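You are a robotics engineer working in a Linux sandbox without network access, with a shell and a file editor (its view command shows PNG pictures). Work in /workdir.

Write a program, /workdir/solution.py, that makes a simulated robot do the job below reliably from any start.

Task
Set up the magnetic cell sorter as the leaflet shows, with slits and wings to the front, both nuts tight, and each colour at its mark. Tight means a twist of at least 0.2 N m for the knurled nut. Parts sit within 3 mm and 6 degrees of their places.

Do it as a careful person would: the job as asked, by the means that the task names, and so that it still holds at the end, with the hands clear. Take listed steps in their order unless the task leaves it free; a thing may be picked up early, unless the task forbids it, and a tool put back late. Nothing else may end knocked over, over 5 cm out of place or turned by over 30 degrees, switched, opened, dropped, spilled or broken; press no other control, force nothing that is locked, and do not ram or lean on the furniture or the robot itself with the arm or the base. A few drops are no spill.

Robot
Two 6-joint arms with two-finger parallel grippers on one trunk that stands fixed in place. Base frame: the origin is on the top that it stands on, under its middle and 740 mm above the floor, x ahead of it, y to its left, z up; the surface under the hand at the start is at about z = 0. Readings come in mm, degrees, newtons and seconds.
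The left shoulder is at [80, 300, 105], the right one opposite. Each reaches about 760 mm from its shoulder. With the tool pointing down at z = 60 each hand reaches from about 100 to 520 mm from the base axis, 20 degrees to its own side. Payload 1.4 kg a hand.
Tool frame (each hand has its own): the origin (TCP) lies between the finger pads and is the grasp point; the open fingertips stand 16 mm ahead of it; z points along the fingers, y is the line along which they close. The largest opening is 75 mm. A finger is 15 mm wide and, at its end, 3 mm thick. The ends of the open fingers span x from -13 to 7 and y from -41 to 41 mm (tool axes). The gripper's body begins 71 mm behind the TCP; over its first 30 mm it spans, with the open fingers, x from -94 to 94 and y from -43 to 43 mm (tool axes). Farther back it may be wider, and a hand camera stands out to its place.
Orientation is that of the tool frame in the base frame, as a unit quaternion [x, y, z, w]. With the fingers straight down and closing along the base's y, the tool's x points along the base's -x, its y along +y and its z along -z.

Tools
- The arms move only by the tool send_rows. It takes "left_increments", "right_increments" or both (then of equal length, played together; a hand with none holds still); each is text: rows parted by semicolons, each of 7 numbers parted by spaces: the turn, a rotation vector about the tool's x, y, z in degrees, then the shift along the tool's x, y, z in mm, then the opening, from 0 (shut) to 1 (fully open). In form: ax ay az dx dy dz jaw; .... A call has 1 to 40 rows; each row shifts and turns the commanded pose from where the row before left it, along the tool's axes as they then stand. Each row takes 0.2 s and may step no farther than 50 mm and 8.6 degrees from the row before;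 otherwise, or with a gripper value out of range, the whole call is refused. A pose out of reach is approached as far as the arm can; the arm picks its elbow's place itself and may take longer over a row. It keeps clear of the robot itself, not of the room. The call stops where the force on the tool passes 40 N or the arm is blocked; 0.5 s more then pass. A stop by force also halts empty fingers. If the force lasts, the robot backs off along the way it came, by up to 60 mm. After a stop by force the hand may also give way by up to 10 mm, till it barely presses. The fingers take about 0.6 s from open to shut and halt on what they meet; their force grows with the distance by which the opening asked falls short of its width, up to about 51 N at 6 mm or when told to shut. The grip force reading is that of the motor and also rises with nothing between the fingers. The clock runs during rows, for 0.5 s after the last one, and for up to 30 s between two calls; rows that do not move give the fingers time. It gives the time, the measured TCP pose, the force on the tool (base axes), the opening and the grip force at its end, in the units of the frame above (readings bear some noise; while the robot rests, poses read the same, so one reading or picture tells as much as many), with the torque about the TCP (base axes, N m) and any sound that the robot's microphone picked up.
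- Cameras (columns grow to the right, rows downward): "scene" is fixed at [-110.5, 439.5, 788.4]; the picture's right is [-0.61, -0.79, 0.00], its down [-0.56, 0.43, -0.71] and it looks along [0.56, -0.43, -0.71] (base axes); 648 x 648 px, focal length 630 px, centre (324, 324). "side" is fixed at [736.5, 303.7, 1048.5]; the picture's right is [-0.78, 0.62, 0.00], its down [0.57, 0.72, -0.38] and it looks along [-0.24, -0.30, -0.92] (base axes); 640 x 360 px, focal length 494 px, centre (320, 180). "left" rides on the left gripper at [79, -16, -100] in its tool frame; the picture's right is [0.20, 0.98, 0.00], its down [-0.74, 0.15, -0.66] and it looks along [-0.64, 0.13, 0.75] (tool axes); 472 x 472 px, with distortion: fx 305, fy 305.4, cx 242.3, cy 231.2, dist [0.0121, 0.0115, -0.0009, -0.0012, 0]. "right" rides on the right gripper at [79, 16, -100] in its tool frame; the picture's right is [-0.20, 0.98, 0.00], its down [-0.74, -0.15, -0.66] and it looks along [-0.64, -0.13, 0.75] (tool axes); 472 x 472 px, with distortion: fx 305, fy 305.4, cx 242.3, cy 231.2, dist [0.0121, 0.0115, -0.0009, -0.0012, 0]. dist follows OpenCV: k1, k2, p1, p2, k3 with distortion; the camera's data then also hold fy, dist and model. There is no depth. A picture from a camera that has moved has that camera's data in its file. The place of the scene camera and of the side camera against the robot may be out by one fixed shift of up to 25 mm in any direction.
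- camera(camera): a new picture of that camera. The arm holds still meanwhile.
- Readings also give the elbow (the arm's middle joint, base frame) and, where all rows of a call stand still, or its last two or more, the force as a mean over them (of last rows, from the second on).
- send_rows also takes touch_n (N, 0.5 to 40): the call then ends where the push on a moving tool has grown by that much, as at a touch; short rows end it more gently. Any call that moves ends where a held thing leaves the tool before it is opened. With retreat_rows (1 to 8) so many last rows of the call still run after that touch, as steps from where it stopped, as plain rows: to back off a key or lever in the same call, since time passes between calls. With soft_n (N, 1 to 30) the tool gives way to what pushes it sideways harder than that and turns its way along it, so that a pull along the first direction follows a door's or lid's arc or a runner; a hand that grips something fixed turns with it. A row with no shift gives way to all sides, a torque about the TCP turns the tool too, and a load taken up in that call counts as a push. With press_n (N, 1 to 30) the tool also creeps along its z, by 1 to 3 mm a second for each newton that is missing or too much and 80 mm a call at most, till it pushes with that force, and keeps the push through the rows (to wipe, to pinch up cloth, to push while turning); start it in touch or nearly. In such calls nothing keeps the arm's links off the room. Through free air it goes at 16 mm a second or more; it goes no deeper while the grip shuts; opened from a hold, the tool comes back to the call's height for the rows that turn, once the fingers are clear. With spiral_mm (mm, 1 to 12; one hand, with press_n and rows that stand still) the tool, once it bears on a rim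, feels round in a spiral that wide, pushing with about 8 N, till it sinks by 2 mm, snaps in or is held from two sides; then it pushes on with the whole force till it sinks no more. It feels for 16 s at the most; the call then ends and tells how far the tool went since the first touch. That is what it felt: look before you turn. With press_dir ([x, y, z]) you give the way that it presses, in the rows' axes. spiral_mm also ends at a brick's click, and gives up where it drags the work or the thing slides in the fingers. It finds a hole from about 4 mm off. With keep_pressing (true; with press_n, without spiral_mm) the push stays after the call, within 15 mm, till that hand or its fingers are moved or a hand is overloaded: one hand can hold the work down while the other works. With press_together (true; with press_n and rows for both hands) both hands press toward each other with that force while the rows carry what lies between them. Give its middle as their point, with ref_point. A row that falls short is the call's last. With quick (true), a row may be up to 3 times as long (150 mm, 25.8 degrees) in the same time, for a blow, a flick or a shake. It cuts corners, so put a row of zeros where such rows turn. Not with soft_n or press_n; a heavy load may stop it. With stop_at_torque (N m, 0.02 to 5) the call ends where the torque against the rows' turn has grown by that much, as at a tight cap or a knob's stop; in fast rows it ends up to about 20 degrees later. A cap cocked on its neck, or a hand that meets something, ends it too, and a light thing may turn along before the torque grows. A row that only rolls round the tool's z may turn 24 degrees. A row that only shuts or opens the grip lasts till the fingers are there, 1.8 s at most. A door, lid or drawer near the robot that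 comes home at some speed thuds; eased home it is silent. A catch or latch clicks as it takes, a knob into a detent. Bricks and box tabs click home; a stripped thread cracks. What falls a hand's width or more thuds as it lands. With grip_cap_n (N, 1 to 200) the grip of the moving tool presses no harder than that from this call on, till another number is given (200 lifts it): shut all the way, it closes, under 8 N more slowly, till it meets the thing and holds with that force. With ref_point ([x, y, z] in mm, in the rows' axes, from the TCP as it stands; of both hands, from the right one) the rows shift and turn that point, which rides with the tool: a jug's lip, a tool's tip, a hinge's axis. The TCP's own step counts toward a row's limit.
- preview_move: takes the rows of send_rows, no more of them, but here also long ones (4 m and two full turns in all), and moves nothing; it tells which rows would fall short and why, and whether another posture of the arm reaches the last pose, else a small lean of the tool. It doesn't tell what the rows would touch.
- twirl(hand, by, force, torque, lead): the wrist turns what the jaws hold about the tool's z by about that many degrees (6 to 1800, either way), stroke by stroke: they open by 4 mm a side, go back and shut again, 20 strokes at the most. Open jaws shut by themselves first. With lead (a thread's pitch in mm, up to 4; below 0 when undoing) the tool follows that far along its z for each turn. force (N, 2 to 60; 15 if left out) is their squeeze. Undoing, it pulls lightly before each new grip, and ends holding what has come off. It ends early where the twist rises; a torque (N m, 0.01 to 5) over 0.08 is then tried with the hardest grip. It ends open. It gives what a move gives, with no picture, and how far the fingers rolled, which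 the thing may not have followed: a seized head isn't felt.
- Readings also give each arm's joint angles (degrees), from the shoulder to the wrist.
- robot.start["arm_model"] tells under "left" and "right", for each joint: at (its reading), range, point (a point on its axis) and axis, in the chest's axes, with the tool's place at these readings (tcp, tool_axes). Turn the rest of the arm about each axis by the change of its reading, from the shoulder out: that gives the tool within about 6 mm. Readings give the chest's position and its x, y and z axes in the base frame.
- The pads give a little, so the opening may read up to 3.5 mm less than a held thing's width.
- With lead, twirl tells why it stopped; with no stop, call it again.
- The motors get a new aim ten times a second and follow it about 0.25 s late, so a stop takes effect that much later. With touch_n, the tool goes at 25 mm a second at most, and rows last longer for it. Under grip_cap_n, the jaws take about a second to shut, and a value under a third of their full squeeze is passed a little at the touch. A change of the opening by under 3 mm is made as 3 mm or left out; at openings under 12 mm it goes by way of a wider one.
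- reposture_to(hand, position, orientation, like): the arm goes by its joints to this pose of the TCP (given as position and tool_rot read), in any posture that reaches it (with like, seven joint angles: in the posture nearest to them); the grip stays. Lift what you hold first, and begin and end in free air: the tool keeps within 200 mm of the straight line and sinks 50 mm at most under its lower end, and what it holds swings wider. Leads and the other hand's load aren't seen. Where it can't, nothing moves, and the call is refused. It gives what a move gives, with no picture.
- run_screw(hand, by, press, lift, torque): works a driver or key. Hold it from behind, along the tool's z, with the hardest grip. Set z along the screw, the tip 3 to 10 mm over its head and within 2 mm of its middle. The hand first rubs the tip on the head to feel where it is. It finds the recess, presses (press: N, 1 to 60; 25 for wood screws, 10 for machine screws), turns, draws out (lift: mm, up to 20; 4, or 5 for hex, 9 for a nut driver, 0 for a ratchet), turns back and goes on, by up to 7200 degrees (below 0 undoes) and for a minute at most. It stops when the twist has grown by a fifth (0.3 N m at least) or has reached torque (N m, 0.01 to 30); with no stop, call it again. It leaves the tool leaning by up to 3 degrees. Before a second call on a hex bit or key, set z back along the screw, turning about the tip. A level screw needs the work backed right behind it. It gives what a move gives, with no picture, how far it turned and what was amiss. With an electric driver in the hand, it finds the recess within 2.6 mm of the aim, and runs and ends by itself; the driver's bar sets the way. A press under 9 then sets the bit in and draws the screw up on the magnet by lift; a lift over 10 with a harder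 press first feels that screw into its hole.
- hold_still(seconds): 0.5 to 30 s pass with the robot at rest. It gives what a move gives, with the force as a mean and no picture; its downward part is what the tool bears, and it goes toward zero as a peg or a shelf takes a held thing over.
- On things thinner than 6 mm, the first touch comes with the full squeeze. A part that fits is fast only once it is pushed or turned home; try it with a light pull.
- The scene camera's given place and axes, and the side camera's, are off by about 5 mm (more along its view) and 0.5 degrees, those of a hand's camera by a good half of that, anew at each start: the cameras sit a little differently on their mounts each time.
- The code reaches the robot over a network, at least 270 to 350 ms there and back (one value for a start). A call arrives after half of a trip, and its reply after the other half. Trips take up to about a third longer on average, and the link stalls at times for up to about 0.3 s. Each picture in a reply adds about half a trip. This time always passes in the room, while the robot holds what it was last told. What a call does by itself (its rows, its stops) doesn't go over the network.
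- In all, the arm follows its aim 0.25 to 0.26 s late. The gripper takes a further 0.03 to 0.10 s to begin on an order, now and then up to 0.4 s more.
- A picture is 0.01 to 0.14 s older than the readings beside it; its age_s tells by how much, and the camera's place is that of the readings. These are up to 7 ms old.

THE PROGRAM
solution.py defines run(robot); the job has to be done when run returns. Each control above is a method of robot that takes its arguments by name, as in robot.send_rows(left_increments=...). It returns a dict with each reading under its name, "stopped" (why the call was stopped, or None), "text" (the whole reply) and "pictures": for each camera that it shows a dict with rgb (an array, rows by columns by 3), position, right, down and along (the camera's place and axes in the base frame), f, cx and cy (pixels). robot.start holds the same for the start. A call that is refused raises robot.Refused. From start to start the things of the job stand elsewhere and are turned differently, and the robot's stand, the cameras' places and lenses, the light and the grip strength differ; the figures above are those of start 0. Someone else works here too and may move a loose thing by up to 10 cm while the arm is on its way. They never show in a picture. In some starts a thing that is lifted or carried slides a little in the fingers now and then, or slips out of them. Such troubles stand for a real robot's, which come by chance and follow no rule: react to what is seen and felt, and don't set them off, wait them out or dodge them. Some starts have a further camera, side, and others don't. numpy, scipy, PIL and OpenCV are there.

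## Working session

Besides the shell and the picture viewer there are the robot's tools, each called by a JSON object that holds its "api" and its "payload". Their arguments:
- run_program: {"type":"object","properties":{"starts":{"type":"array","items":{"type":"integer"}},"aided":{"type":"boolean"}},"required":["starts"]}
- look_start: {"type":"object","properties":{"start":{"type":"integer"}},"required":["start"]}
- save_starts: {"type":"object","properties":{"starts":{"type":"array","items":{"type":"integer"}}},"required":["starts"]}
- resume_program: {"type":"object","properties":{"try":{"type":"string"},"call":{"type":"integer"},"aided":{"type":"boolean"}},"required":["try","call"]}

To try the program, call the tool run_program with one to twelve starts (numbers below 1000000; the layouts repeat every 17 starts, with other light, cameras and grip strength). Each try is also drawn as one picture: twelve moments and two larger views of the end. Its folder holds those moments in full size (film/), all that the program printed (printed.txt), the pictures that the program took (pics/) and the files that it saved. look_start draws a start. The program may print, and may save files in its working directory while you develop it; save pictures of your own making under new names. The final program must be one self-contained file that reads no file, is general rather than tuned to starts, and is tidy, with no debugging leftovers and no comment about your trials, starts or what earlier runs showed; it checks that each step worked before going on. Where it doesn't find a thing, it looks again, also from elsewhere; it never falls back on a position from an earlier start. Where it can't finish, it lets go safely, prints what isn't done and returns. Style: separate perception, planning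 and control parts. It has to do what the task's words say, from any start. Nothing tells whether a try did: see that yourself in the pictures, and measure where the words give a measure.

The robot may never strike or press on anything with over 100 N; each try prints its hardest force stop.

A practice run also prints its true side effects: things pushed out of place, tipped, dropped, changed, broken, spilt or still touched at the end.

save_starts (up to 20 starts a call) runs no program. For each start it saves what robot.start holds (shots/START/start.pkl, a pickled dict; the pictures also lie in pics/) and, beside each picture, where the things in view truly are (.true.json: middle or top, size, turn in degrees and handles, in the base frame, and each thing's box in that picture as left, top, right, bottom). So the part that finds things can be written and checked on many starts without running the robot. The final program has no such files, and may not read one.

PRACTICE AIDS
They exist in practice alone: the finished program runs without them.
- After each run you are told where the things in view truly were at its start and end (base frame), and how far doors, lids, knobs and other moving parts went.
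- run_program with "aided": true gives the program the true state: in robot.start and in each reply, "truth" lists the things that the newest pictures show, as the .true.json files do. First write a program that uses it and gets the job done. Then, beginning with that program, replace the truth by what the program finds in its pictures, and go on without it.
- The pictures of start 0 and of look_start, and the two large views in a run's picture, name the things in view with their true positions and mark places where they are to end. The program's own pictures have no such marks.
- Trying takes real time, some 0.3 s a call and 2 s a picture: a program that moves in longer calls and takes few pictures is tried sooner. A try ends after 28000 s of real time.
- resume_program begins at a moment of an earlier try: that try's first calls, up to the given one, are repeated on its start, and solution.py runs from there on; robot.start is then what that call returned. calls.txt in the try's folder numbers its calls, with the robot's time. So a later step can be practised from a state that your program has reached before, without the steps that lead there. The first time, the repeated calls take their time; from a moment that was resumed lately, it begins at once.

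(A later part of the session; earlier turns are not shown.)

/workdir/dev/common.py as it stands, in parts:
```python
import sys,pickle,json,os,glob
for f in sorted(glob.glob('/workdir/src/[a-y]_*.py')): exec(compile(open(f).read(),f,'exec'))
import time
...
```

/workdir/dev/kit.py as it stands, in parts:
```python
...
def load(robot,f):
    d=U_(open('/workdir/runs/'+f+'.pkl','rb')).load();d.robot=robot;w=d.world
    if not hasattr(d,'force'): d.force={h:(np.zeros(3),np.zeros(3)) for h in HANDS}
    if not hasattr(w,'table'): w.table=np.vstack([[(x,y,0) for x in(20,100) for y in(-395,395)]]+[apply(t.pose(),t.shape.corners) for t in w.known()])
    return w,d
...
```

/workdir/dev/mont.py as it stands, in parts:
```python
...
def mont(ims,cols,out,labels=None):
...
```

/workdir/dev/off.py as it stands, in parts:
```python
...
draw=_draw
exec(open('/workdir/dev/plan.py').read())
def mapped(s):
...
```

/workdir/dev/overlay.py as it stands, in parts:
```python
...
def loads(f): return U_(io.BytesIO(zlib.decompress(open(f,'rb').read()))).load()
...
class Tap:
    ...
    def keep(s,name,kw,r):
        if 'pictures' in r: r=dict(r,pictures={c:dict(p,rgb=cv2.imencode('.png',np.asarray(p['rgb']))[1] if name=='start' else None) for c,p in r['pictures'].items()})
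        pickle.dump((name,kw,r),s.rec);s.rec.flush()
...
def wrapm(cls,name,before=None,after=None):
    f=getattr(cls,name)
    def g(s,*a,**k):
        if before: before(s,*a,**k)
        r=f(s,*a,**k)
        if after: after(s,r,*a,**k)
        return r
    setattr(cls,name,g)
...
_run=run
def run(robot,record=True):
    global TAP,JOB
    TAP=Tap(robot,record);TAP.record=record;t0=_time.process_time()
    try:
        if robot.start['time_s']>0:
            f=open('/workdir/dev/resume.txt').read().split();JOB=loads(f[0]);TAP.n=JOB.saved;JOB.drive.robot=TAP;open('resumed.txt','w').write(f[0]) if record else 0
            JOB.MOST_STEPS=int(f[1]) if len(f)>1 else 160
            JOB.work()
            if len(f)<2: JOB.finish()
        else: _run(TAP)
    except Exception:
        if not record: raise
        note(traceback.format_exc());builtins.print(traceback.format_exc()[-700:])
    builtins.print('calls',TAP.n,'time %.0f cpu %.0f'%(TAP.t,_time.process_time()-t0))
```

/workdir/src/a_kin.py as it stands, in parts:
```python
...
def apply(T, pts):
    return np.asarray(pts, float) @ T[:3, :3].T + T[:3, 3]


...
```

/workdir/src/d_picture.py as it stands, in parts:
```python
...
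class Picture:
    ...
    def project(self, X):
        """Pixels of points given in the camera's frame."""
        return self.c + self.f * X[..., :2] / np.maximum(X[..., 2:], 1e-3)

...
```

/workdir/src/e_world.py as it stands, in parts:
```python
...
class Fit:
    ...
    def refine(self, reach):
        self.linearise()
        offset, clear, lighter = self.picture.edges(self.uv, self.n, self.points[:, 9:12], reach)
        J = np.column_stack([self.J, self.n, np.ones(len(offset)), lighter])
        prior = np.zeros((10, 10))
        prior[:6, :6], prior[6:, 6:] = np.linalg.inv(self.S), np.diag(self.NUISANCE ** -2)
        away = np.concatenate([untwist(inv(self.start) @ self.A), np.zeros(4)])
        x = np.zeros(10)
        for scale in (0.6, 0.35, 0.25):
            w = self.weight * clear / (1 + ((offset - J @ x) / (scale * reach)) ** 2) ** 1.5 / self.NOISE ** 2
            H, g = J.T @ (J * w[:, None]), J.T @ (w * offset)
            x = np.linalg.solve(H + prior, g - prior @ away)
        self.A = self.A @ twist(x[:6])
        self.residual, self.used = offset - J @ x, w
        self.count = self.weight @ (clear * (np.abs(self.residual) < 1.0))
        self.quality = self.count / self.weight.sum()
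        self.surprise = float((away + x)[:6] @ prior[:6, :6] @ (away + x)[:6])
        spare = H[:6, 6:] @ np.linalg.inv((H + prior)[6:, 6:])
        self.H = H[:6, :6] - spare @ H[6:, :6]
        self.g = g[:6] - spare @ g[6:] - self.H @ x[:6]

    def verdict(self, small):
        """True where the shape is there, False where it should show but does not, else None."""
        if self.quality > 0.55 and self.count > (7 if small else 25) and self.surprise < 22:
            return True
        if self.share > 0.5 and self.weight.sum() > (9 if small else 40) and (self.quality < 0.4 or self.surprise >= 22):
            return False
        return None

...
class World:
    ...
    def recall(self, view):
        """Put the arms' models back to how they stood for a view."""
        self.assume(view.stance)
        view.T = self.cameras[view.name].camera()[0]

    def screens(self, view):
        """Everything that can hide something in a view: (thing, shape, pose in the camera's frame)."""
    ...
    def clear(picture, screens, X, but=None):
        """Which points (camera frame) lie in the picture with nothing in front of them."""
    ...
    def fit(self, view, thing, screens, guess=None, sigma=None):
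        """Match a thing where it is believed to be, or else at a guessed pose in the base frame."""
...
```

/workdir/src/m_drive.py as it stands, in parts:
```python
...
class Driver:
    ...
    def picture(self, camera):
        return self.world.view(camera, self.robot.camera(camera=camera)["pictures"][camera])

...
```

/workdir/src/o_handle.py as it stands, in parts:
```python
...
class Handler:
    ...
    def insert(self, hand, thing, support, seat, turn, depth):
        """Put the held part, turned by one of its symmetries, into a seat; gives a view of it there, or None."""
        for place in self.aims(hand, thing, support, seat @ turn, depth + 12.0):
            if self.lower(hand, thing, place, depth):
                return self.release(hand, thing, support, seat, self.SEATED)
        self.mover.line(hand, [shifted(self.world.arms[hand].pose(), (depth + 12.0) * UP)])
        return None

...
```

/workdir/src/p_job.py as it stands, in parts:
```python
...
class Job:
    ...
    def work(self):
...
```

{"api": "run_program", "payload": {"starts": [0,4,6,13], "aided": true}}

```text
start 0: the program ran to its end; ended at 775 s after 401 calls; force stops 0; side effects: none; picture: runs/020_start0/film.png
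truly, at the start (base frame, mm): sorter stand middle [425.0, 128.0, 77.0], turned -73.0 degrees; collecting rack middle [677.0, 92.0, 18.0], turned -120.0 degrees; magnet bar middle [551.0, -29.0, 15.0], turned 91.0 degrees; collecting tube middle [166.0, 109.0, 42.0], turned 172.0 degrees; separation column middle [242.0, 34.0, 52.0], turned -163.0 degrees; cell strainer middle [262.0, 232.0, 14.0], turned -66.0 degrees; collecting tube middle [253.0, 96.0, 42.0], turned 172.0 degrees; separation column middle [200.0, 21.0, 52.0], turned -163.0 degrees; cell strainer middle [442.0, -107.0, 14.0], turned -176.0 degrees; collecting tube middle [122.0, 115.0, 42.0], turned 172.0 degrees; separation column middle [158.0, 9.0, 52.0], turned -163.0 degrees; cell strainer middle [334.0, -90.0, 14.0], turned -155.0 degrees; collecting tube middle [209.0, 102.0, 42.0], turned 172.0 degrees; separation column middle [116.0, -4.0, 52.0], turned -163.0 degrees; cell strainer middle [65.0, -173.0, 11.0], turned 142.0 degrees; knurled nut middle [701.0, -124.0, 8.0], turned -166.0 degrees
truly, at the end (base frame, mm): sorter stand middle [425.0, 128.0, 77.0], turned -73.0 degrees; collecting rack middle [422.0, 126.0, 31.0], turned -73.0 degrees; magnet bar middle [542.0, -29.0, 15.0], turned 92.0 degrees; collecting tube middle [405.0, 183.0, 56.0], turned -179.0 degrees; separation column middle [242.0, 34.0, 52.0], turned -163.0 degrees; cell strainer middle [262.0, 232.0, 14.0], turned -66.0 degrees; separation column middle [200.0, 21.0, 52.0], turned -163.0 degrees; cell strainer middle [442.0, -107.0, 14.0], turned -176.0 degrees; separation column middle [158.0, 9.0, 52.0], turned -163.0 degrees; cell strainer middle [334.0, -90.0, 14.0], turned -155.0 degrees; separation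 column middle [116.0, -4.0, 52.0], turned -163.0 degrees; cell strainer middle [65.0, -173.0, 11.0], turned 142.0 degrees; knurled nut middle [601.0, -159.0, 13.0], turned -129.0 degrees; knurled nut middle [617.0, -103.0, 8.0], turned 155.0 degrees; tube holder middle [188.0, 105.0, 15.0], turned 172.0 degrees; strainer holder middle [170.0, -125.0, 9.0], turned -178.0 degrees
[34] Trouble: the rack is not where it was expected.
[175] The nut does not show.
[298] Trouble: the bar is not where it was expected.
[310] Trouble: the bar is not where it was expected.
[322] Trouble: the bar is not where it was expected.
[334] Trouble: the bar is not where it was expected.
[346] Trouble: the bar is not where it was expected.
[358] Trouble: the bar is not where it was expected.
[376] Trouble: the bar is not where it was expected.
[388] Trouble: the bar is not where it was expected.
[400] Giving up: the bar is not where it was expected.
[401] Not done: bar 1, nut 2, nut 1, column 4, column 3, column 2, column 1, strainer 4, strainer 3, strainer 2, strainer 1.
calls 401 time 775 cpu 60

start 4: the program ran to its end; ended at 2110 s after 1093 calls; force stops 0; side effects: none; picture: runs/020_start4/film.png
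truly, at the start (base frame, mm): sorter stand middle [494.0, -195.0, 77.0], turned 104.0 degrees; collecting rack middle [563.0, 10.0, 18.0], turned -154.0 degrees; magnet bar middle [777.0, 50.0, 15.0], turned -121.0 degrees; collecting tube middle [222.0, 90.0, 42.0], turned -177.0 degrees; separation column middle [321.0, 25.0, 52.0], turned -176.0 degrees; cell strainer middle [283.0, 275.0, 14.0], turned -173.0 degrees; collecting tube middle [310.0, 96.0, 42.0], turned -177.0 degrees; separation column middle [277.0, 22.0, 52.0], turned -176.0 degrees; cell strainer middle [214.0, -228.0, 14.0], turned -81.0 degrees; collecting tube middle [178.0, 88.0, 42.0], turned -177.0 degrees; separation column middle [233.0, 19.0, 52.0], turned -176.0 degrees; cell strainer middle [287.0, -164.0, 14.0], turned 80.0 degrees; collecting tube middle [266.0, 93.0, 42.0], turned -177.0 degrees; separation column middle [189.0, 16.0, 52.0], turned -176.0 degrees; cell strainer middle [440.0, 177.0, 14.0], turned -149.0 degrees; knurled nut middle [781.0, -91.0, 8.0], turned -66.0 degrees
truly, at the end (base frame, mm): sorter stand middle [426.0, -259.0, 77.0], turned 155.0 degrees; collecting rack middle [427.0, -257.0, 31.0], turned 155.0 degrees; magnet bar middle [426.0, -260.0, 127.0], turned 154.0 degrees; collecting tube middle [482.0, -282.0, 56.0], turned 41.0 degrees; separation column middle [375.0, -227.0, 144.0], turned 154.0 degrees; cell strainer middle [482.0, -282.0, 193.0], turned 131.0 degrees; collecting tube middle [446.0, -266.0, 56.0], turned 109.0 degrees; separation column middle [412.0, -243.0, 144.0], turned 154.0 degrees; cell strainer middle [445.0, -265.0, 193.0], turned -18.0 degrees; collecting tube middle [410.0, -248.0, 56.0], turned 110.0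 degrees; separation column middle [447.0, -260.0, 144.0], turned 153.0 degrees; cell strainer middle [410.0, -247.0, 193.0], turned 114.0 degrees; collecting tube middle [373.0, -231.0, 56.0], turned 111.0 degrees; separation column middle [484.0, -278.0, 144.0], turned 155.0 degrees; cell strainer middle [373.0, -232.0, 193.0], turned 155.0 degrees; knurled nut middle [333.0, -226.0, 150.0], turned -28.0 degrees
[37] Trouble: stopped in row 6 (left hand): the arm was blocked (hand on something outside); the commanded pose is now the measured one.
[676] Trouble: stopped in row 5 (right hand): the held thing left the tool; the commanded pose is now the measured one.
[896] Trouble: the column is not where it was expected.
[1093] The sorter is set up.
calls 1093 time 2110 cpu 60

start 6: the program ran to its end; ended at 1503 s after 854 calls; force stops 0; side effects: so strainer1 is still touched; picture: runs/020_start6/film.png
truly, at the start (base frame, mm): sorter stand middle [429.0, -162.0, 77.0], turned -101.0 degrees; collecting rack middle [589.0, 159.0, 18.0], turned -73.0 degrees; magnet bar middle [642.0, -14.0, 15.0], turned -179.0 degrees; collecting tube middle [182.0, 98.0, 42.0], turned 176.0 degrees; separation column middle [277.0, 22.0, 52.0], turned 176.0 degrees; cell strainer middle [445.0, 144.0, 14.0], turned 178.0 degrees; collecting tube middle [270.0, 92.0, 42.0], turned 176.0 degrees; separation column middle [234.0, 25.0, 52.0], turned 176.0 degrees; cell strainer middle [315.0, 270.0, 14.0], turned -172.0 degrees; collecting tube middle [138.0, 101.0, 42.0], turned 176.0 degrees; separation column middle [190.0, 28.0, 52.0], turned 176.0 degrees; cell strainer middle [398.0, 164.0, 14.0], turned 99.0 degrees; collecting tube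 middle [226.0, 95.0, 42.0], turned 176.0 degrees; separation column middle [146.0, 32.0, 52.0], turned 176.0 degrees; cell strainer middle [401.0, 114.0, 14.0], turned 60.0 degrees; knurled nut middle [762.0, -93.0, 8.0], turned 172.0 degrees
truly, at the end (base frame, mm): sorter stand middle [381.0, -267.0, 77.0], turned -151.0 degrees; collecting rack middle [379.0, -265.0, 31.0], turned 29.0 degrees; magnet bar middle [381.0, -267.0, 127.0], turned -151.0 degrees; collecting tube middle [431.0, -236.0, 56.0], turned 104.0 degrees; separation column middle [395.0, -250.0, 144.0], turned -150.0 degrees; cell strainer middle [431.0, -235.0, 193.0], turned 133.0 degrees; collecting tube middle [397.0, -256.0, 56.0], turned 103.0 degrees; separation column middle [429.0, -230.0, 144.0], turned -151.0 degrees; cell strainer middle [316.0, 273.0, 37.0], turned -172.0 degrees; collecting tube middle [362.0, -276.0, 56.0], turned 104.0 degrees; separation column middle [360.0, -269.0, 144.0], turned -151.0 degrees; cell strainer middle [398.0, 164.0, 14.0], turned 99.0 degrees; collecting tube middle [327.0, -295.0, 56.0], turned 150.0 degrees; separation column middle [324.0, -288.0, 144.0], turned -153.0 degrees; cell strainer middle [401.0, 114.0, 14.0], turned 60.0 degrees; knurled nut middle [301.0, -324.0, 150.0], turned 74.0 degrees
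[73] Trouble: the rack is not where it was expected.
[826] Trouble: out of reach.
[829] Trouble: out of reach.
[832] Trouble: out of reach.
[835] Trouble: out of reach.
[838] Trouble: out of reach.
[841] Trouble: out of reach.
[844] Trouble: out of reach.
[847] Trouble: out of reach.
[850] Giving up: out of reach.
[852] Trouble: out of reach.
[854] Trouble: out of reach.
[854] Not done: strainer 2, strainer 3, strainer 4.
calls 854 time 1503 cpu 46

start 13: the program ran to its end; ended at 75 s after 36 calls; force stops 0; side effects: none; picture: runs/020_start13/film.png
truly, at the start (base frame, mm): sorter stand middle [359.0, -177.0, 77.0], turned -7.0 degrees; collecting rack middle [102.0, -144.0, 18.0], turned -22.0 degrees; magnet bar middle [163.0, 85.0, 15.0], turned -150.0 degrees; collecting tube middle [201.0, -493.0, 42.0], turned -68.0 degrees; separation column middle [296.0, -354.0, 52.0], turned -96.0 degrees; cell strainer middle [415.0, -322.0, 14.0], turned -68.0 degrees; collecting tube middle [168.0, -411.0, 42.0], turned -68.0 degrees; separation column middle [291.0, -397.0, 52.0], turned -96.0 degrees; cell strainer middle [80.0, -584.0, 14.0], turned 86.0 degrees; collecting tube middle [217.0, -534.0, 42.0], turned -68.0 degrees; separation column middle [287.0, -441.0, 52.0], turned -96.0 degrees; cell strainer middle [519.0, -317.0, 14.0], turned 61.0 degrees; collecting tube middle [184.0, -452.0, 42.0], turned -68.0 degrees; separation column middle [282.0, -485.0, 52.0], turned -96.0 degrees; cell strainer middle [457.0, -472.0, 14.0], turned 73.0 degrees; knurled nut middle [360.0, 65.0, 8.0], turned -89.0 degrees
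truly, at the end (base frame, mm): sorter stand middle [359.0, -177.0, 77.0], turned -7.0 degrees; collecting rack middle [102.0, -144.0, 18.0], turned -22.0 degrees; magnet bar middle [163.0, 85.0, 15.0], turned -150.0 degrees; collecting tube middle [201.0, -493.0, 42.0], turned -68.0 degrees; separation column middle [296.0, -354.0, 52.0], turned -96.0 degrees; cell strainer middle [415.0, -322.0, 14.0], turned -68.0 degrees; collecting tube middle [168.0, -411.0, 42.0], turned -68.0 degrees; separation column middle [291.0, -397.0, 52.0], turned -96.0 degrees; cell strainer middle [80.0, -584.0, 14.0], turned 86.0 degrees; collecting tube middle [217.0, -534.0, 42.0], turned -68.0 degrees; separation column middle [287.0, -441.0, 52.0], turned -96.0 degrees; cell strainer middle [519.0, -317.0, 14.0], turned 61.0 degrees; collecting tube middle [184.0, -452.0, 42.0], turned -68.0 degrees; separation column middle [282.0, -485.0, 52.0], turned -96.0 degrees; cell strainer middle [457.0, -472.0, 14.0], turned 73.0 degrees; knurled nut middle [360.0, 65.0, 8.0], turned -89.0 degrees
.arranged_for = None if self.arrange() else world.stand.pose()
                                ~~~~~~~~~~~~^^
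  File "solution.py", line 3142, in arrange
    self.fitness = self.fitness or Fitness(world)
                                   ~~~~~~~^^^^^^^
  File "solution.py", line 2147, in __init__
    cost = (rate(arm, kind, seats, grips, rise_for(kind), turning=thing.small)[0] + grips.cost).min(-1)
    return umr_minimum(a, axis, None, out, keepdims, initial, where)
ValueError: zero-size array to reduction operation minimum which has no identity

calls 36 time 75 cpu 14
```

```bash
cd /workdir; head -42 runs/020_start0/log.txt | cut -c1-170; echo ...; grep -A14 "^\[29[0-9] " runs/020_start0/log.txt | head -24 | cut -c1-170
```

```text
[32 63s] survey: unknown [] stand err(10 1 0) yaw 0 rack err(10 2 -0) yaw -180 bar err(10 2 0) yaw 0 lying ['yellow strainer']
[32 63s] >> Drawing the rack nearer.
[32 63s]  rake left rack tip tilt 47 (687 94) 60 -> (598 114) 133
[34 80s]   look left seen 1 missed ['rack'] | rack False err(10 2 -0) yaw -180 stand None err(10 2 0) yaw 0
[34 80s] >> Trouble: the rack is not where it was expected.
[38 85s]   look scene seen 20 missed [] | rack True err(10 2 -0) yaw -180 stand True err(10 2 0) yaw 0
[39 85s]   look side seen 20 missed [] | rack True err(10 2 -0) yaw -180 stand True err(10 1 0) yaw 0
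[41 88s]   look left seen 5 missed [] | rack True err(10 2 -0) yaw -180 stand None err(10 2 0) yaw 0
[43 95s]   look left seen 2 missed [] | rack True err(10 2 -0) yaw -180 stand None err(10 1 0) yaw 0
[43 95s]  locate rack True (687 94 -0) yaw 60 up 1.00 err(10 2 -0) yaw -180
[43 95s] >> Drawing the rack nearer.
[43 95s]  rake left rack tip tilt 47 (687 94) 60 -> (599 114) 133
[45 102s]   look left seen 1 missed [] | rack True err(10 2 -0) yaw -180 stand None err(10 1 0) yaw 0
[52 114s]   look scene seen 19 missed [] | rack None err(29 -1 -0) yaw -153 stand True err(10 2 0) yaw 0
[53 114s]   look side seen 18 missed ['bar', 'rack'] | rack False err(29 -1 -0) yaw -153 stand True err(10 1 0) yaw 0
[55 118s]   look left seen 5 missed ['bar', 'rack'] | rack False err(29 -1 -0) yaw -153 stand True err(10 1 0) yaw 0
[57 124s]   look left seen 0 missed ['rack'] | rack False err(29 -1 -0) yaw -153 stand None err(10 1 0) yaw 0
[57 124s]  locate rack True (578 117 -0) yaw 106 up 1.00 err(9 2 -0) yaw 180
[58 124s]   look scene seen 20 missed [] | rack True err(9 2 -0) yaw 180 stand True err(10 1 0) yaw 0
[59 124s]   look side seen 15 missed [] | rack True err(9 2 -0) yaw 180 stand True err(10 1 0) yaw 0
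[61 128s]   look left seen 5 missed ['bar'] | rack True err(9 2 -0) yaw 179 stand True err(10 1 0) yaw 0
[64 136s]   look right seen 2 missed ['bar'] | rack True err(9 2 -0) yaw 180 stand True err(10 1 0) yaw 0
[64 136s]  locate bar True (557 -27 -0) yaw 94 up 1.00 err(10 2 -0) yaw -0
[64 136s] >> Drawing the nut nearer.
[64 136s]  rake right nut tip tilt 56 (711 -122) 0 -> (671 -118) 0
[66 143s]   look right seen 2 missed [] | nut True err(10 2 -0) stand None err(10 2 0) yaw 0 (711.2 -121.9 -0.1)
[70 149s]   unsettled (-0.2 0.0 7.2 -0.2 1.7 0.2)
[75 157s]   look scene seen 14 missed [] | nut True err(11 1 -0) stand True err(10 1 0) yaw 0 (627.9 -101.9 -0.1)
[76 157s]   look side seen 19 missed [] | nut None err(-20 38 -0) stand True err(10 1 0) yaw 0 (627.9 -101.9 -0.1)
[78 160s]   look right seen 1 missed [] | nut None err(-3 50 -0) stand None err(10 1 0) yaw 0 (627.8 -101.9 -0.1)
[80 166s]   look right seen 2 missed [] | nut None err(-3 50 -0) stand None err(10 1 0) yaw 0 (627.8 -101.9 -0.1)
[80 166s]  locate nut True (641 -150 -0) yaw 0 up 1.00 err(10 2 -0)
[80 166s] >> Drawing the nut nearer.
[80 166s]  rake right nut tip tilt 36 (641 -150) 0 -> (602 -145) 0
[82 170s]   look right seen 3 missed [] | nut True err(11 2 -0) stand None err(10 2 0) yaw 0 (641.7 -149.9 -0.1)
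[86 176s]   unsettled (0.9 0.3 4.4 -0.2 0.5 -0.1)
[91 183s]   look scene seen 12 missed [] | nut None err(1 14 -5) TILT 69 stand True err(10 2 0) yaw 0 (601.8 -144.6 -0.1)
[92 183s]   look side seen 20 missed ['bar'] | nut True err(27 58 -5) TILT 69 stand True err(10 1 0) yaw 0 (627.7 -101.5 -0.1)
[94 187s]   look right seen 1 missed ['bar'] | nut None err(27 58 -5) TILT 69 stand None err(10 1 0) yaw 0 (627.6 -101.5 -0.1)
[96 192s]   look right seen 1 missed [] | nut None err(27 58 -5) TILT 69 stand None err(10 1 0) yaw 0 (627.6 -101.5 -0.1)
[98 195s]   look right seen 1 missed [] | nut None err(27 58 -5) TILT 69 stand None err(10 1 0) yaw 0 (627.6 -101.5 -0.1)
[100 200s]   look right seen 1 missed ['bar'] | nut None err(27 58 -5) TILT 69 stand None err(10 1 0) yaw 0 (627.6 -101.5 -0.1)
...
[292 542s]   lower True (-0.5 0.0 -0.7 0.0 -0.1 -0.0) F (2 -2 3) q (24 27 81 72 91 -49)
[296 547s]   look left seen 7 missed [] | green tube True err(9 2 -0) stand True err(10 1 0) yaw 0
[296 547s] >> Laying the bar down for another grip.
[296 547s]  grasp left bar (555 -28 15) tilt 47 grip (24 -0 19) q (24 59 49 47 49 -53)
[298 552s]   look left seen 4 missed ['bar'] | bar False err(13 1 -0) yaw 1 stand True err(10 1 0) yaw 0
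[298 552s] >> Trouble: the bar is not where it was expected.
[301 556s]   look scene seen 13 missed ['yellow tube'] | bar True err(13 1 -0) yaw 1 stand True err(10 1 0) yaw 0
[302 556s]   look side seen 13 missed [] | bar None err(13 1 -0) yaw 1 stand True err(10 1 0) yaw 0
[304 561s]   look left seen 3 missed ['bar'] | bar False err(13 1 -0) yaw 1 stand True err(10 1 0) yaw 0
[307 569s]   look right seen 4 missed [] | bar True err(13 1 -0) yaw 1 stand None err(10 1 0) yaw 0
[307 569s]  locate bar True (555 -28 -0) yaw 93 up 1.00 err(13 1 -0) yaw 1
[307 569s] >> Laying the bar down for another grip.
[307 569s]  grasp left bar (555 -28 15) tilt 47 grip (24 -0 19) q (24 59 49 47 49 -53)
[310 577s]   look left seen 3 missed ['bar'] | bar False err(13 1 -0) yaw 1 stand True err(10 1 0) yaw 0
[310 577s] >> Trouble: the bar is not where it was expected.
[313 581s]   look scene seen 13 missed ['yellow tube'] | bar True err(12 1 -0) yaw 1 stand True err(10 1 0) yaw 0
[314 581s]   look side seen 14 missed [] | bar None err(12 1 -0) yaw 1 stand True err(10 1 0) yaw 0
[316 587s]   look left seen 3 missed ['bar'] | bar False err(12 1 -0) yaw 1 stand True err(10 1 0) yaw 0
[319 594s]   look right seen 3 missed [] | bar True err(12 1 -0) yaw 1 stand None err(10 1 0) yaw 0
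[319 594s]  locate bar True (554 -28 -0) yaw 93 up 1.00 err(12 1 -0) yaw 1
```

View /workdir/runs/020_start4/film.png

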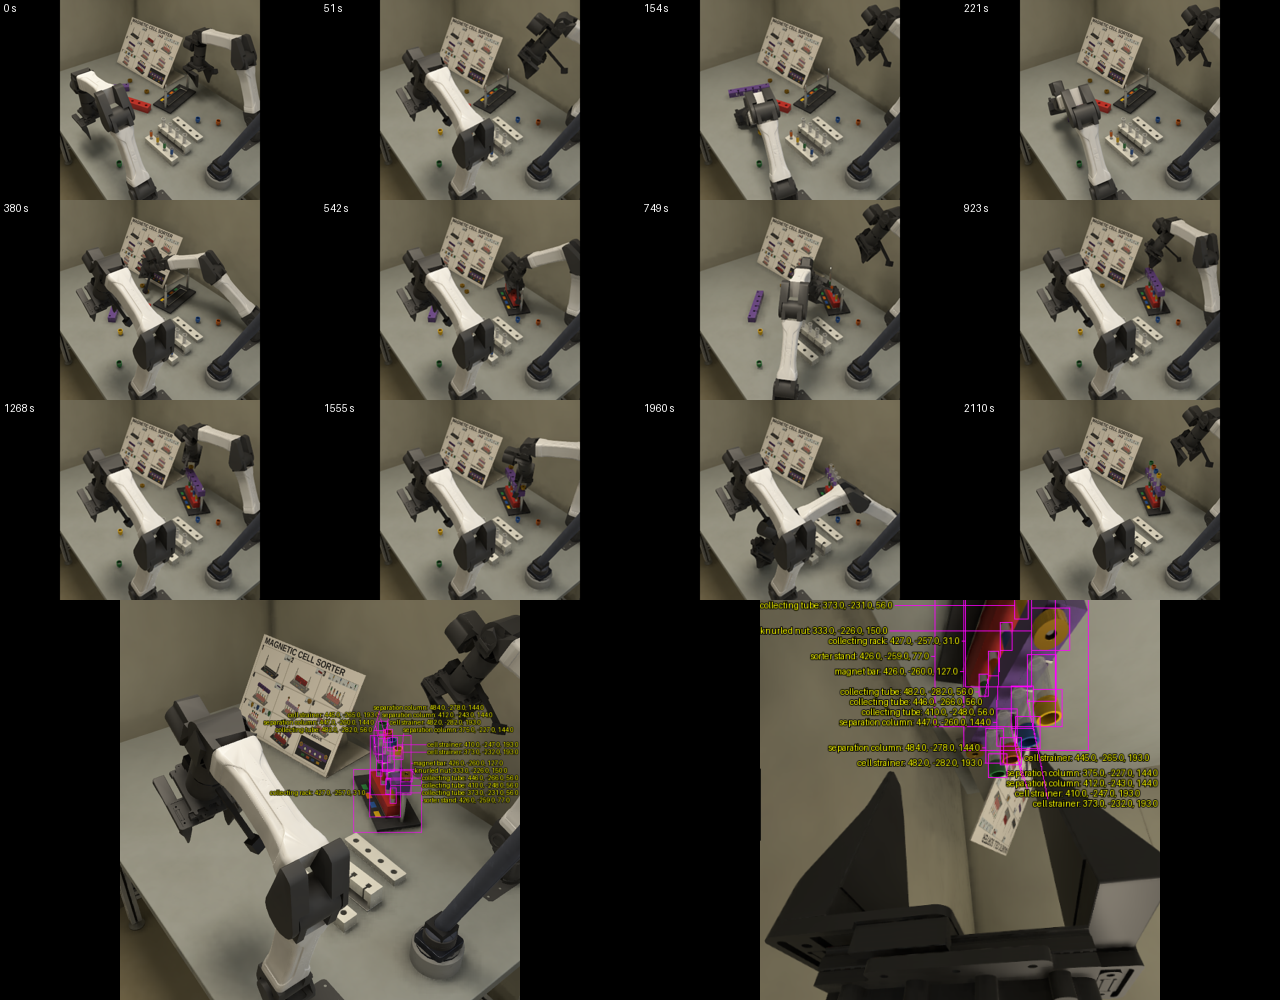

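```bash
cd /workdir && grep -h "rake\|tow\|drag\|locate\|STOP\|Trouble\|SOUND\|REFUSED\|no way\|wrench" runs/020_start4/log.txt | cut -c1-170; echo; grep -h "rake\|tow\|drag\|locate\|STOP\|Trouble\|SOUND\|REFUSED\|no way\|wrench" runs/020_start6/log.txt | head -20 | cut -c1-170; grep -B8 -m1 "STOP out of reach" runs/020_start6/log.txt | cut -c1-170; for s in 0 4 6; do echo "$s lower: $(grep -c 'lower True' runs/020_start$s/log.txt) ok, $(grep -c 'lower False' runs/020_start$s/log.txt) false; unsettled $(grep -c unsettled runs/020_start$s/log.txt)"; done
```

```text
[32 65s]  rake left bar tip tilt 70 (778 50) -121 -> (663 90) -52
[37 89s] STOP stopped in row 6 (left hand): the arm was blocked (hand on something outside); the commanded pose is now the measured one
[37 89s] >> Trouble: stopped in row 6 (left hand): the arm was blocked (hand on something outside); the commanded pose is now the measured one.
[47 106s]  locate bar True (779 50 -0) yaw -121 up 1.00 err(2 0 -0) yaw 0
[47 106s]  rake left bar tip tilt 66 (779 50) -121 -> (685 153) -62
[60 137s]  locate bar True (772 53 -0) yaw -117 up 1.00 err(1 -0 -0) yaw 0
[60 137s]  rake left bar tip tilt 68 (772 53) -117 -> (660 92) -48
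[76 168s]  locate bar True (762 56 -0) yaw -110 up 1.00 err(2 0 -0) yaw -0
[76 168s]  rake left bar tip tilt 70 (762 56) -110 -> (648 99) -42
[89 200s]  locate bar True (720 68 0) yaw -86 up 1.00 err(1 0 0) yaw -1
[89 200s]  rake left bar tip tilt 52 (720 68) -86 -> (623 111) -37
[103 231s]  locate bar True (622 94 0) yaw -42 up 1.00 err(1 1 0) yaw 0
[103 231s]  rake right nut tip tilt 68 (782 -90) -0 -> (744 -102) -0
[118 263s]  locate nut True (772 -94 -1) yaw 1 up 1.00 err(-0 -0 -1)
[132 296s]  locate blue tube True (179 89 5) yaw 3 up 1.00 err(1 0 1)
[132 296s]  rake right nut tip tilt 70 (772 -94) 1 -> (714 -111) 1
[148 328s]  locate nut True (727 -108 -1) yaw 1 up 1.00 err(1 1 -1)
[163 363s]  locate blue tube True (179 89 5) yaw 3 up 1.00 err(1 0 1)
[163 363s]  rake right nut tip tilt 59 (727 -109) 1 -> (688 -120) 1
[176 390s]  locate nut True (695 -119 -1) yaw 2 up 1.00 err(0 0 -1)
[190 422s]  locate blue tube True (179 89 5) yaw 3 up 1.00 err(1 0 1)
[190 422s]  tow right (98+10.4j) (495 -195) 104 -> (429 -256) 159
[197 446s]   drag miss (1.2 -0.5 -0.8 -2.1 0.5 -2.1) F (1 6 -1)
[206 458s]  locate stand True (426 -259 0) yaw 154 up 1.00 err(0 0 0) yaw 0
[220 488s]  locate blue tube True (179 89 5) yaw 3 up 1.00 err(1 0 1)
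[597 1182s]   wrench False 0.07
[620 1224s]   wrench False 0.07
[643 1265s]   wrench False 0.07
[663 1300s]   wrench True 0.73
[676 1320s] STOP stopped in row 5 (right hand): the held thing left the tool; the commanded pose is now the measured one
[676 1320s] >> Trouble: stopped in row 5 (right hand): the held thing left the tool; the commanded pose is now the measured one.
[687 1338s]  locate nut True (695 -119 -1) yaw 1 up 1.00 err(0 -5 -1)
[829 1642s]   wrench False 0.10
[855 1690s]   wrench False 0.09
[879 1736s]   wrench False 0.25
[890 1754s]   wrench True 0.53
[896 1763s] >> Trouble: the column is not where it was expected.
[906 1786s]  locate column True (190 11 7) yaw -177 up 1.00 err(1 -0 2) yaw -1

[32 63s]  tow left (98+10.4j) (428 -159) -101 -> (364 -221) -130
[41 97s]   drag miss (-1.0 3.2 -1.4 0.3 2.0 -10.9) F (10 8 -1)
[51 115s]  locate stand True (369 -218 0) yaw -128 up 1.00 err(-1 3 0) yaw 0
[51 115s]  tow right (-98+10.4j) (369 -218) -128 -> (376 -257) -152
[61 136s]   drag miss (-2.9 7.2 -0.4 -1.7 2.6 -2.5) F (14 3 -1)
[70 149s]  locate stand True (380 -264 1) yaw -150 up 1.00 err(-1 3 1) yaw 1
[73 160s] >> Trouble: the rack is not where it was expected.
[81 170s]  locate rack True (586 163 -0) yaw 107 up 1.00 err(-3 4 -0) yaw -180
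[411 764s]   wrench True 0.54
[415 770s]  rake right nut tip tilt 68 (760 -89) 0 -> (621 -78) 0
[430 797s]  locate nut True (647 -79 -0) yaw -6 up 1.00 err(-1 5 -0)
[596 1106s]   wrench False 0.05
[620 1145s]   wrench False 0.08
[642 1183s]   wrench False -0.01
[662 1217s]   wrench True 0.63
[826 1472s] STOP out of reach
[826 1472s] >> Trouble: out of reach.
[827 1472s] STOP out of reach
[829 1475s] STOP out of reach
[829 1475s] >> Trouble: out of reach.
[801 1433s]   shut 21.4
[806 1441s]   look right seen 5 missed [] | green strainer None err(-3 4 1) stand None err(-3 4 1) yaw 1 (8.6 0.0 18.8)
[815 1453s]   lower True (-0.4 -0.8 0.5 -0.1 0.1 -0.1) F (4 0 2) q (11 1 90 54 90 -8)
[819 1458s]   look right seen 5 missed [] | green strainer True err(-4 4 0) stand None err(-3 4 1) yaw 1
[819 1458s] >> Taking the orange strainer.
[819 1458s]  grasp right orange strainer (310 274 14) tilt 44 grip (-2 -3 23) q (67 57 52 27 94 6)
[821 1463s]   look right seen 1 missed [] | orange strainer True err(-5 4 0) stand None err(-3 4 1) yaw 1
[824 1469s]   shut 21.4
[826 1472s] STOP out of reach
0 lower: 5 ok, 1 false; unsettled 5
4 lower: 14 ok, 3 false; unsettled 19
6 lower: 11 ok, 4 false; unsettled 14
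```

```bash
cd /workdir && ls runs/020_start0/pics | sed -n '1,6p;60,70p' | tr '\n' ' '; sed -n 64,75p runs/020_start0/calls.txt | tr '\n' ';'; cat dev/mont.py | head -14
```

```text
000_left.json 000_left.png 000_right.json 000_right.png 000_scene.json 000_scene.png 074_side.png 076_left.json 076_left.png 080_right.json 080_right.png 083_right.json 083_right.png 093_scene.json 093_scene.png 094_side.json 094_side.png 64 136.7 s camera;65 143.2 s send_rows;66 143.6 s camera;67 145.6 s send_rows;68 146.8 s send_rows;69 148.0 s send_rows;70 149.0 s send_rows;71 151.1 s send_rows;72 153.3 s send_rows;73 154.4 s send_rows;74 156.7 s send_rows;75 157.0 s camera;import sys,cv2,numpy as np
def mont(ims,cols,out,labels=None):
    h=max(i.shape[0] for i in ims);w=max(i.shape[1] for i in ims)
    rows=(len(ims)+cols-1)//cols
    M=np.zeros((rows*h,cols*w,3),np.uint8)
    for k,i in enumerate(ims):
        i=i.copy()
        if labels: cv2.putText(i,str(labels[k]),(4,16),0,0.5,(0,255,255),1,cv2.LINE_AA)
        M[k//cols*h:k//cols*h+i.shape[0],k%cols*w:k%cols*w+i.shape[1]]=i
    cv2.imwrite(out,M)
if __name__=='__main__':
    out,cols,scale=sys.argv[1],int(sys.argv[2]),float(sys.argv[3]); fs=sys.argv[4:]
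    mont([cv2.resize(cv2.imread(f),None,fx=scale,fy=scale,interpolation=cv2.INTER_CUBIC if scale>1 else cv2.INTER_AREA) for f in fs],cols,out,[f.split('/')[-1][:-4] for f in fs])
```

```bash
cd /workdir && cat > dev/rp.py <<'E'
"""replay tools: exec this; R(run) -> replies; job=replay(run,upto,frm) re-runs the program offline on the recorded replies"""
import sys,pickle,json,os,glob,time
for f in sorted(glob.glob('/workdir/src/[a-y]_*.py'))+['/workdir/dev/overlay.py']: exec(compile(open(f).read(),f,'exec'))
np.set_printoptions(precision=2,suppress=True,linewidth=200);sys.path.insert(0,'/workdir/dev')
from mont import mont
exec(open('/workdir/dev/plan.py').read())
P=builtins.print
def rdir(run): return glob.glob('/workdir/runs/'+run)[0] if '*' in run else '/workdir/runs/'+run
def R(run):
    d=rdir(run);L=[];f=open(d+'/replies.pkl','rb')
    try:
        while True: L.append(pickle.load(f))
    except EOFError: pass
    base=int(open(d+'/resumed.txt').read().split('/st')[-1][:-4]) if os.path.exists(d+'/resumed.txt') else 0
    pics=sorted(glob.glob(d+'/pics/*.png'),key=lambda p:int(os.path.basename(p).split('_')[0]));cams=[k for k,e in enumerate(L) if e[0]=='camera']
    assert len(pics)>=len(cams),(len(pics),len(cams))
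    for k,p in zip(cams,pics[len(pics)-len(cams):]):
        c=L[k][1]['camera'];assert p.endswith(c+'.png');L[k][2]['file']=p
    return {base+k:e for k,e in enumerate(L)}
def with_rgb(e):
    name,kw,r=e
    if name=='start': return dict(r,pictures={c:dict(p,rgb=cv2.imdecode(p['rgb'],1)) for c,p in r['pictures'].items()})
    if name=='camera': return dict(r,pictures={kw['camera']:dict(r['pictures'][kw['camera']],rgb=cv2.imread(r['file'])[...,::-1].copy())})
    return r
class Halt(BaseException): pass
class Player:
    class Refused(Exception): pass
    def __init__(s,L,n,upto): s.L,s.n,s.upto=L,n,upto;s.start=with_rgb(L[min(L)])
    def __getattr__(s,name):
        def call(**kw):
            s.n+=1
            if s.n>s.upto or s.n not in s.L: raise Halt()
            e=s.L[s.n]
            if e[0]!=name or e[1].get('camera')!=kw.get('camera'): P('diverged at',s.n,name,e[0]);raise Halt()
            if 'refused' in e[2]: raise s.Refused(e[2]['refused'])
            return with_rgb(e[2])
        return call
VIEWS={}
wrapm(Driver,'picture',after=lambda s,v,c:VIEWS.__setitem__(TAP.n,v))
def state(run,upto):
    n=max([k for k in (int(os.path.basename(p)[2:-4]) for p in glob.glob(rdir(run)+'/st*.pkl')) if k<upto],default=0)
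    return n,loads(rdir(run)+'/st%d.pkl'%n) if n else None
def replay(run,upto,frm=None,log=False):
    global TAP,JOB
    L=R(run);n=0 if frm==0 else max([k for k in (int(os.path.basename(p)[2:-4]) for p in glob.glob(rdir(run)+'/st*.pkl')) if k<(frm or upto-1)+1],default=0)
    TAP=Tap(Player(L,n,upto),False);TAP.record=False;TAP.n=n;VIEWS.clear()
    if log: TAP.log=sys.stdout
    try:
        if n: JOB=loads(rdir(run)+'/st%d.pkl'%n);JOB.drive.robot=TAP;JOB.work()
        else: _run(TAP)
    except Halt: pass
    return JOB
def shown(w,v,things,scale=2,crop=True):
    """picture with the believed outline (magenta) and matched points (green: fits, red: not)"""
    w.recall(v);im=cv2.resize(v.picture.rgb.clip(0,255).astype(np.uint8)[...,::-1],None,fx=scale,fy=scale,interpolation=cv2.INTER_CUBIC);sc=w.screens(v);txt=[];U=[]
    for t in things:
        f=w.fit(v,t,sc);txt.append('%s q%.2f n%.0f sh%.2f w%.0f su%.0f'%(t.name,f.quality,f.count,f.share,f.weight.sum(),f.surprise))
        if hasattr(f,'residual') and len(f.residual)==len(f.points):
            for p in v.picture.project(apply(f.start,f.points[:,:3])): cv2.circle(im,tuple(((p+.5)*scale).astype(int).tolist()),0,(255,0,255),-1)
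            for p,r,u in zip(f.uv,f.residual,f.used): cv2.circle(im,tuple(((p+.5)*scale).astype(int).tolist()),1,(0,255,0) if abs(r)<1 and u>.5 else (0,0,255),-1)
            U.append(f.uv)
    if crop and U:
        U=np.vstack(U)*scale;c=(U.min(0)+U.max(0))/2;h=max(np.ptp(U,axis=0).max()/2+25,60);im=cv2.getRectSubPix(im,(int(2*h),int(2*h)),tuple(c.tolist()))
    im=cv2.resize(im,(420,int(420*im.shape[0]/im.shape[1])),interpolation=cv2.INTER_AREA)
    for k,s in enumerate(txt): cv2.putText(im,s,(3,34+14*k),0,.42,(0,255,255),1,cv2.LINE_AA)
    return im
E
cat > /tmp/a.py <<'E'
exec(open('/workdir/dev/rp.py').read())
L=R('020_start6');P(L[826][2]['text'][:420]);P(L[826][2]['left_joint angles'],L[826][2]['left_position'])
L=R('020_start4')
for k in range(33,38): r=L[k][2];P(k,L[k][0],r.get('left_position'),r.get('left_wrist_force'),r.get('left_joint angles'))
ims=[];lab=[]
j=replay('020_start0',298);ims.append(shown(j.world,VIEWS[298],[j.world.bar]));lab.append('0:298')
j=replay('020_start0',34);ims.append(shown(j.world,VIEWS[34],[j.world.rack]));lab.append('0:34')
j=replay('020_start6',73);ims.append(shown(j.world,VIEWS[73],[j.world.rack]));lab.append('6:73')
j=replay('020_start4',896);ims.append(shown(j.world,VIEWS[896],[j.handler.touched]));lab.append('4:896')
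j=replay('020_start4',118)
for k,v in VIEWS.items():
    if v.verdict.get(j.world.tubes[2]) is False and len(ims)<6: ims.append(shown(j.world,v,[j.world.tubes[2]],4));lab.append('4:%d'%k)
mont(ims,3,'/tmp/a.png',lab)
E
OMP_NUM_THREADS=1 python /tmp/a.py
```

```text
time_s: 1471.5
left_position: [298.5, 300.7, 290.1]
left_tool_rot: [-0.004, 0.96, -0.003, 0.28]
left_wrist_force: [0.3, 0.6, -0.1]
left_torque: [-0.05, -0.05, 0.0]
left_gripper_width: 74.9
left_grip_force: 0.1
left_joint angles: [-0.6, -15.6, 0.0, 80.8, 82.2, 89.4, 0.1]
left_elbow: [8.9, 298.9, 358.9]
right_position: [314.0, 274.1, 47.9]
right_tool_rot: [-0.486, 0.785, 0.166, 0.345]
right_wrist_force: [-0.2, -0.1, -1
[-0.6, -15.6, 0.0, 80.8, 82.2, 89.4, 0.1] [298.5, 300.7, 290.1]
33 send_rows [798.1, 100.7, 74.0] [0.4, 0.9, 0.4] [13.1, 79.3, 0.0, 26.1, 3.8, 66.3, -99.3]
34 camera None None None
35 send_rows [800.1, 93.7, 62.1] [2.9, -0.1, 0.6] [13.6, 82.9, 0.0, 22.2, 3.2, 66.2, -99.6]
36 send_rows [800.9, 95.4, 55.9] [0.3, -0.7, 1.0] [13.4, 83.6, 0.0, 22.3, 2.2, 66.2, -99.5]
37 send_rows [797.3, 96.7, 55.5] [-3.3, 0.7, 0.4] [13.4, 83.2, 0.0, 20.6, 7.2, 66.3, -99.5]Traceback (most recent call last):
  File "/tmp/a.py", line 6, in <module>
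    j=replay('020_start0',298);ims.append(shown(j.world,VIEWS[298],[j.world.bar]));lab.append('0:298')
  File "<string>", line 49, in replay
  File "/workdir/src/p_job.py", line 247, in work
    if not self.step():
           ~~~~~~~~~^^
  File "/workdir/dev/overlay.py", line 48, in g
    r=f(s,*a,**k)
  File "/workdir/src/p_job.py", line 234, in step
    self.fetch(slot)
    ~~~~~~~~~~^^^^^^
  File "/workdir/src/p_job.py", line 133, in fetch
    self.handler.pick(move.hand, part, move.grip)
    ~~~~~~~~~~~~~~~~~^^^^^^^^^^^^^^^^^^^^^^^^^^^^
  File "/workdir/src/o_handle.py", line 48, in pick
    self.grasp(hand, thing, grip, handling.width, handling.force, [shifted(thing.pose() @ grip, lift * UP)])
    ~~~~~~~~~~^^^^^^^^^^^^^^^^^^^^^^^^^^^^^^^^^^^^^^^^^^^^^^^^^^^^^^^^^^^^^^^^^^^^^^^^^^^^^^^^^^^^^^^^^^^^^^
  File "/workdir/dev/overlay.py", line 48, in g
    r=f(s,*a,**k)
  File "/workdir/src/o_handle.py", line 36, in grasp
    self.mover.approach(hand, [start(tool, Planner.HOVER), tool, *then])
    ~~~~~~~~~~~~~~~~~~~^^^^^^^^^^^^^^^^^^^^^^^^^^^^^^^^^^^^^^^^^^^^^^^^^
  File "/workdir/src/n_move.py", line 68, in approach
    self.go(hand, self.drive.joints(hand, poses[0]), poses[1:])
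    ~~~~~~~^^^^^^^^^^^^^^^^^^^^^^^^^^^^^^^^^^^^^^^^^^^^^^^^^^^^
  File "/workdir/src/n_move.py", line 63, in go
    if not self.travel(hand, q) and not (self.wait(other_than(hand), postures, 150.0) and self.travel(hand, q)):
           ~~~~~~~~~~~^^^^^^^^^
  File "/workdir/dev/overlay.py", line 48, in g
    r=f(s,*a,**k)
  File "/workdir/src/n_move.py", line 36, in travel
    self.check(hand, drive.follow(hand, way))
                     ~~~~~~~~~~~~^^^^^^^^^^^
  File "/workdir/src/m_drive.py", line 105, in follow
    why = self.send(hand, arm.kin.forward(np.array(aims)), path, **options)
  File "/workdir/src/m_drive.py", line 71, in send
    reply = self.robot.send_rows(**{hand + "_increments": ";".join(rows[first:first + 40])}, **options)
  File "/workdir/dev/overlay.py", line 24, in call
    try: r=getattr(s.robot,name)(**kw)
           ~~~~~~~~~~~~~~~~~~~~~^^^^^^
  File "<string>", line 36, in call
  File "<string>", line 21, in with_rgb
ValueError: too many values to unpack (expected 3)
```

View /tmp/a.png

```text
The path /tmp/a.png does not exist. Please provide a valid path.
```

```bash
cd /workdir && sed -i 's/return with_rgb(e\[2\])/return with_rgb(e)/' dev/rp.py && sed -i "s/P(L\[826\]\[2\]\['text'\]\[:420\]);P(L\[826\].*/P([l for l in L[826][2]['text'].split(chr(10)) if 'reach' in l],L[826][2]['right_joint angles'])/; /^for k in range(33/d" /tmp/a.py && OMP_NUM_THREADS=1 python /tmp/a.py 2>&1 | tail -8 | cut -c1-400
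```

```text
['right hand out of reach, approached as far as the arm can: row 4 (row 4: the arm would meet the other arm; short by 9.0 mm and 0.0 degrees)'] [68.0, 56.1, 0.0, 48.5, 30.9, 97.5, 1.5]
[298] Trouble: the bar is not where it was expected.
[34] Trouble: the rack is not where it was expected.
[73] Trouble: the rack is not where it was expected.
[896] Trouble: the column is not where it was expected.
```

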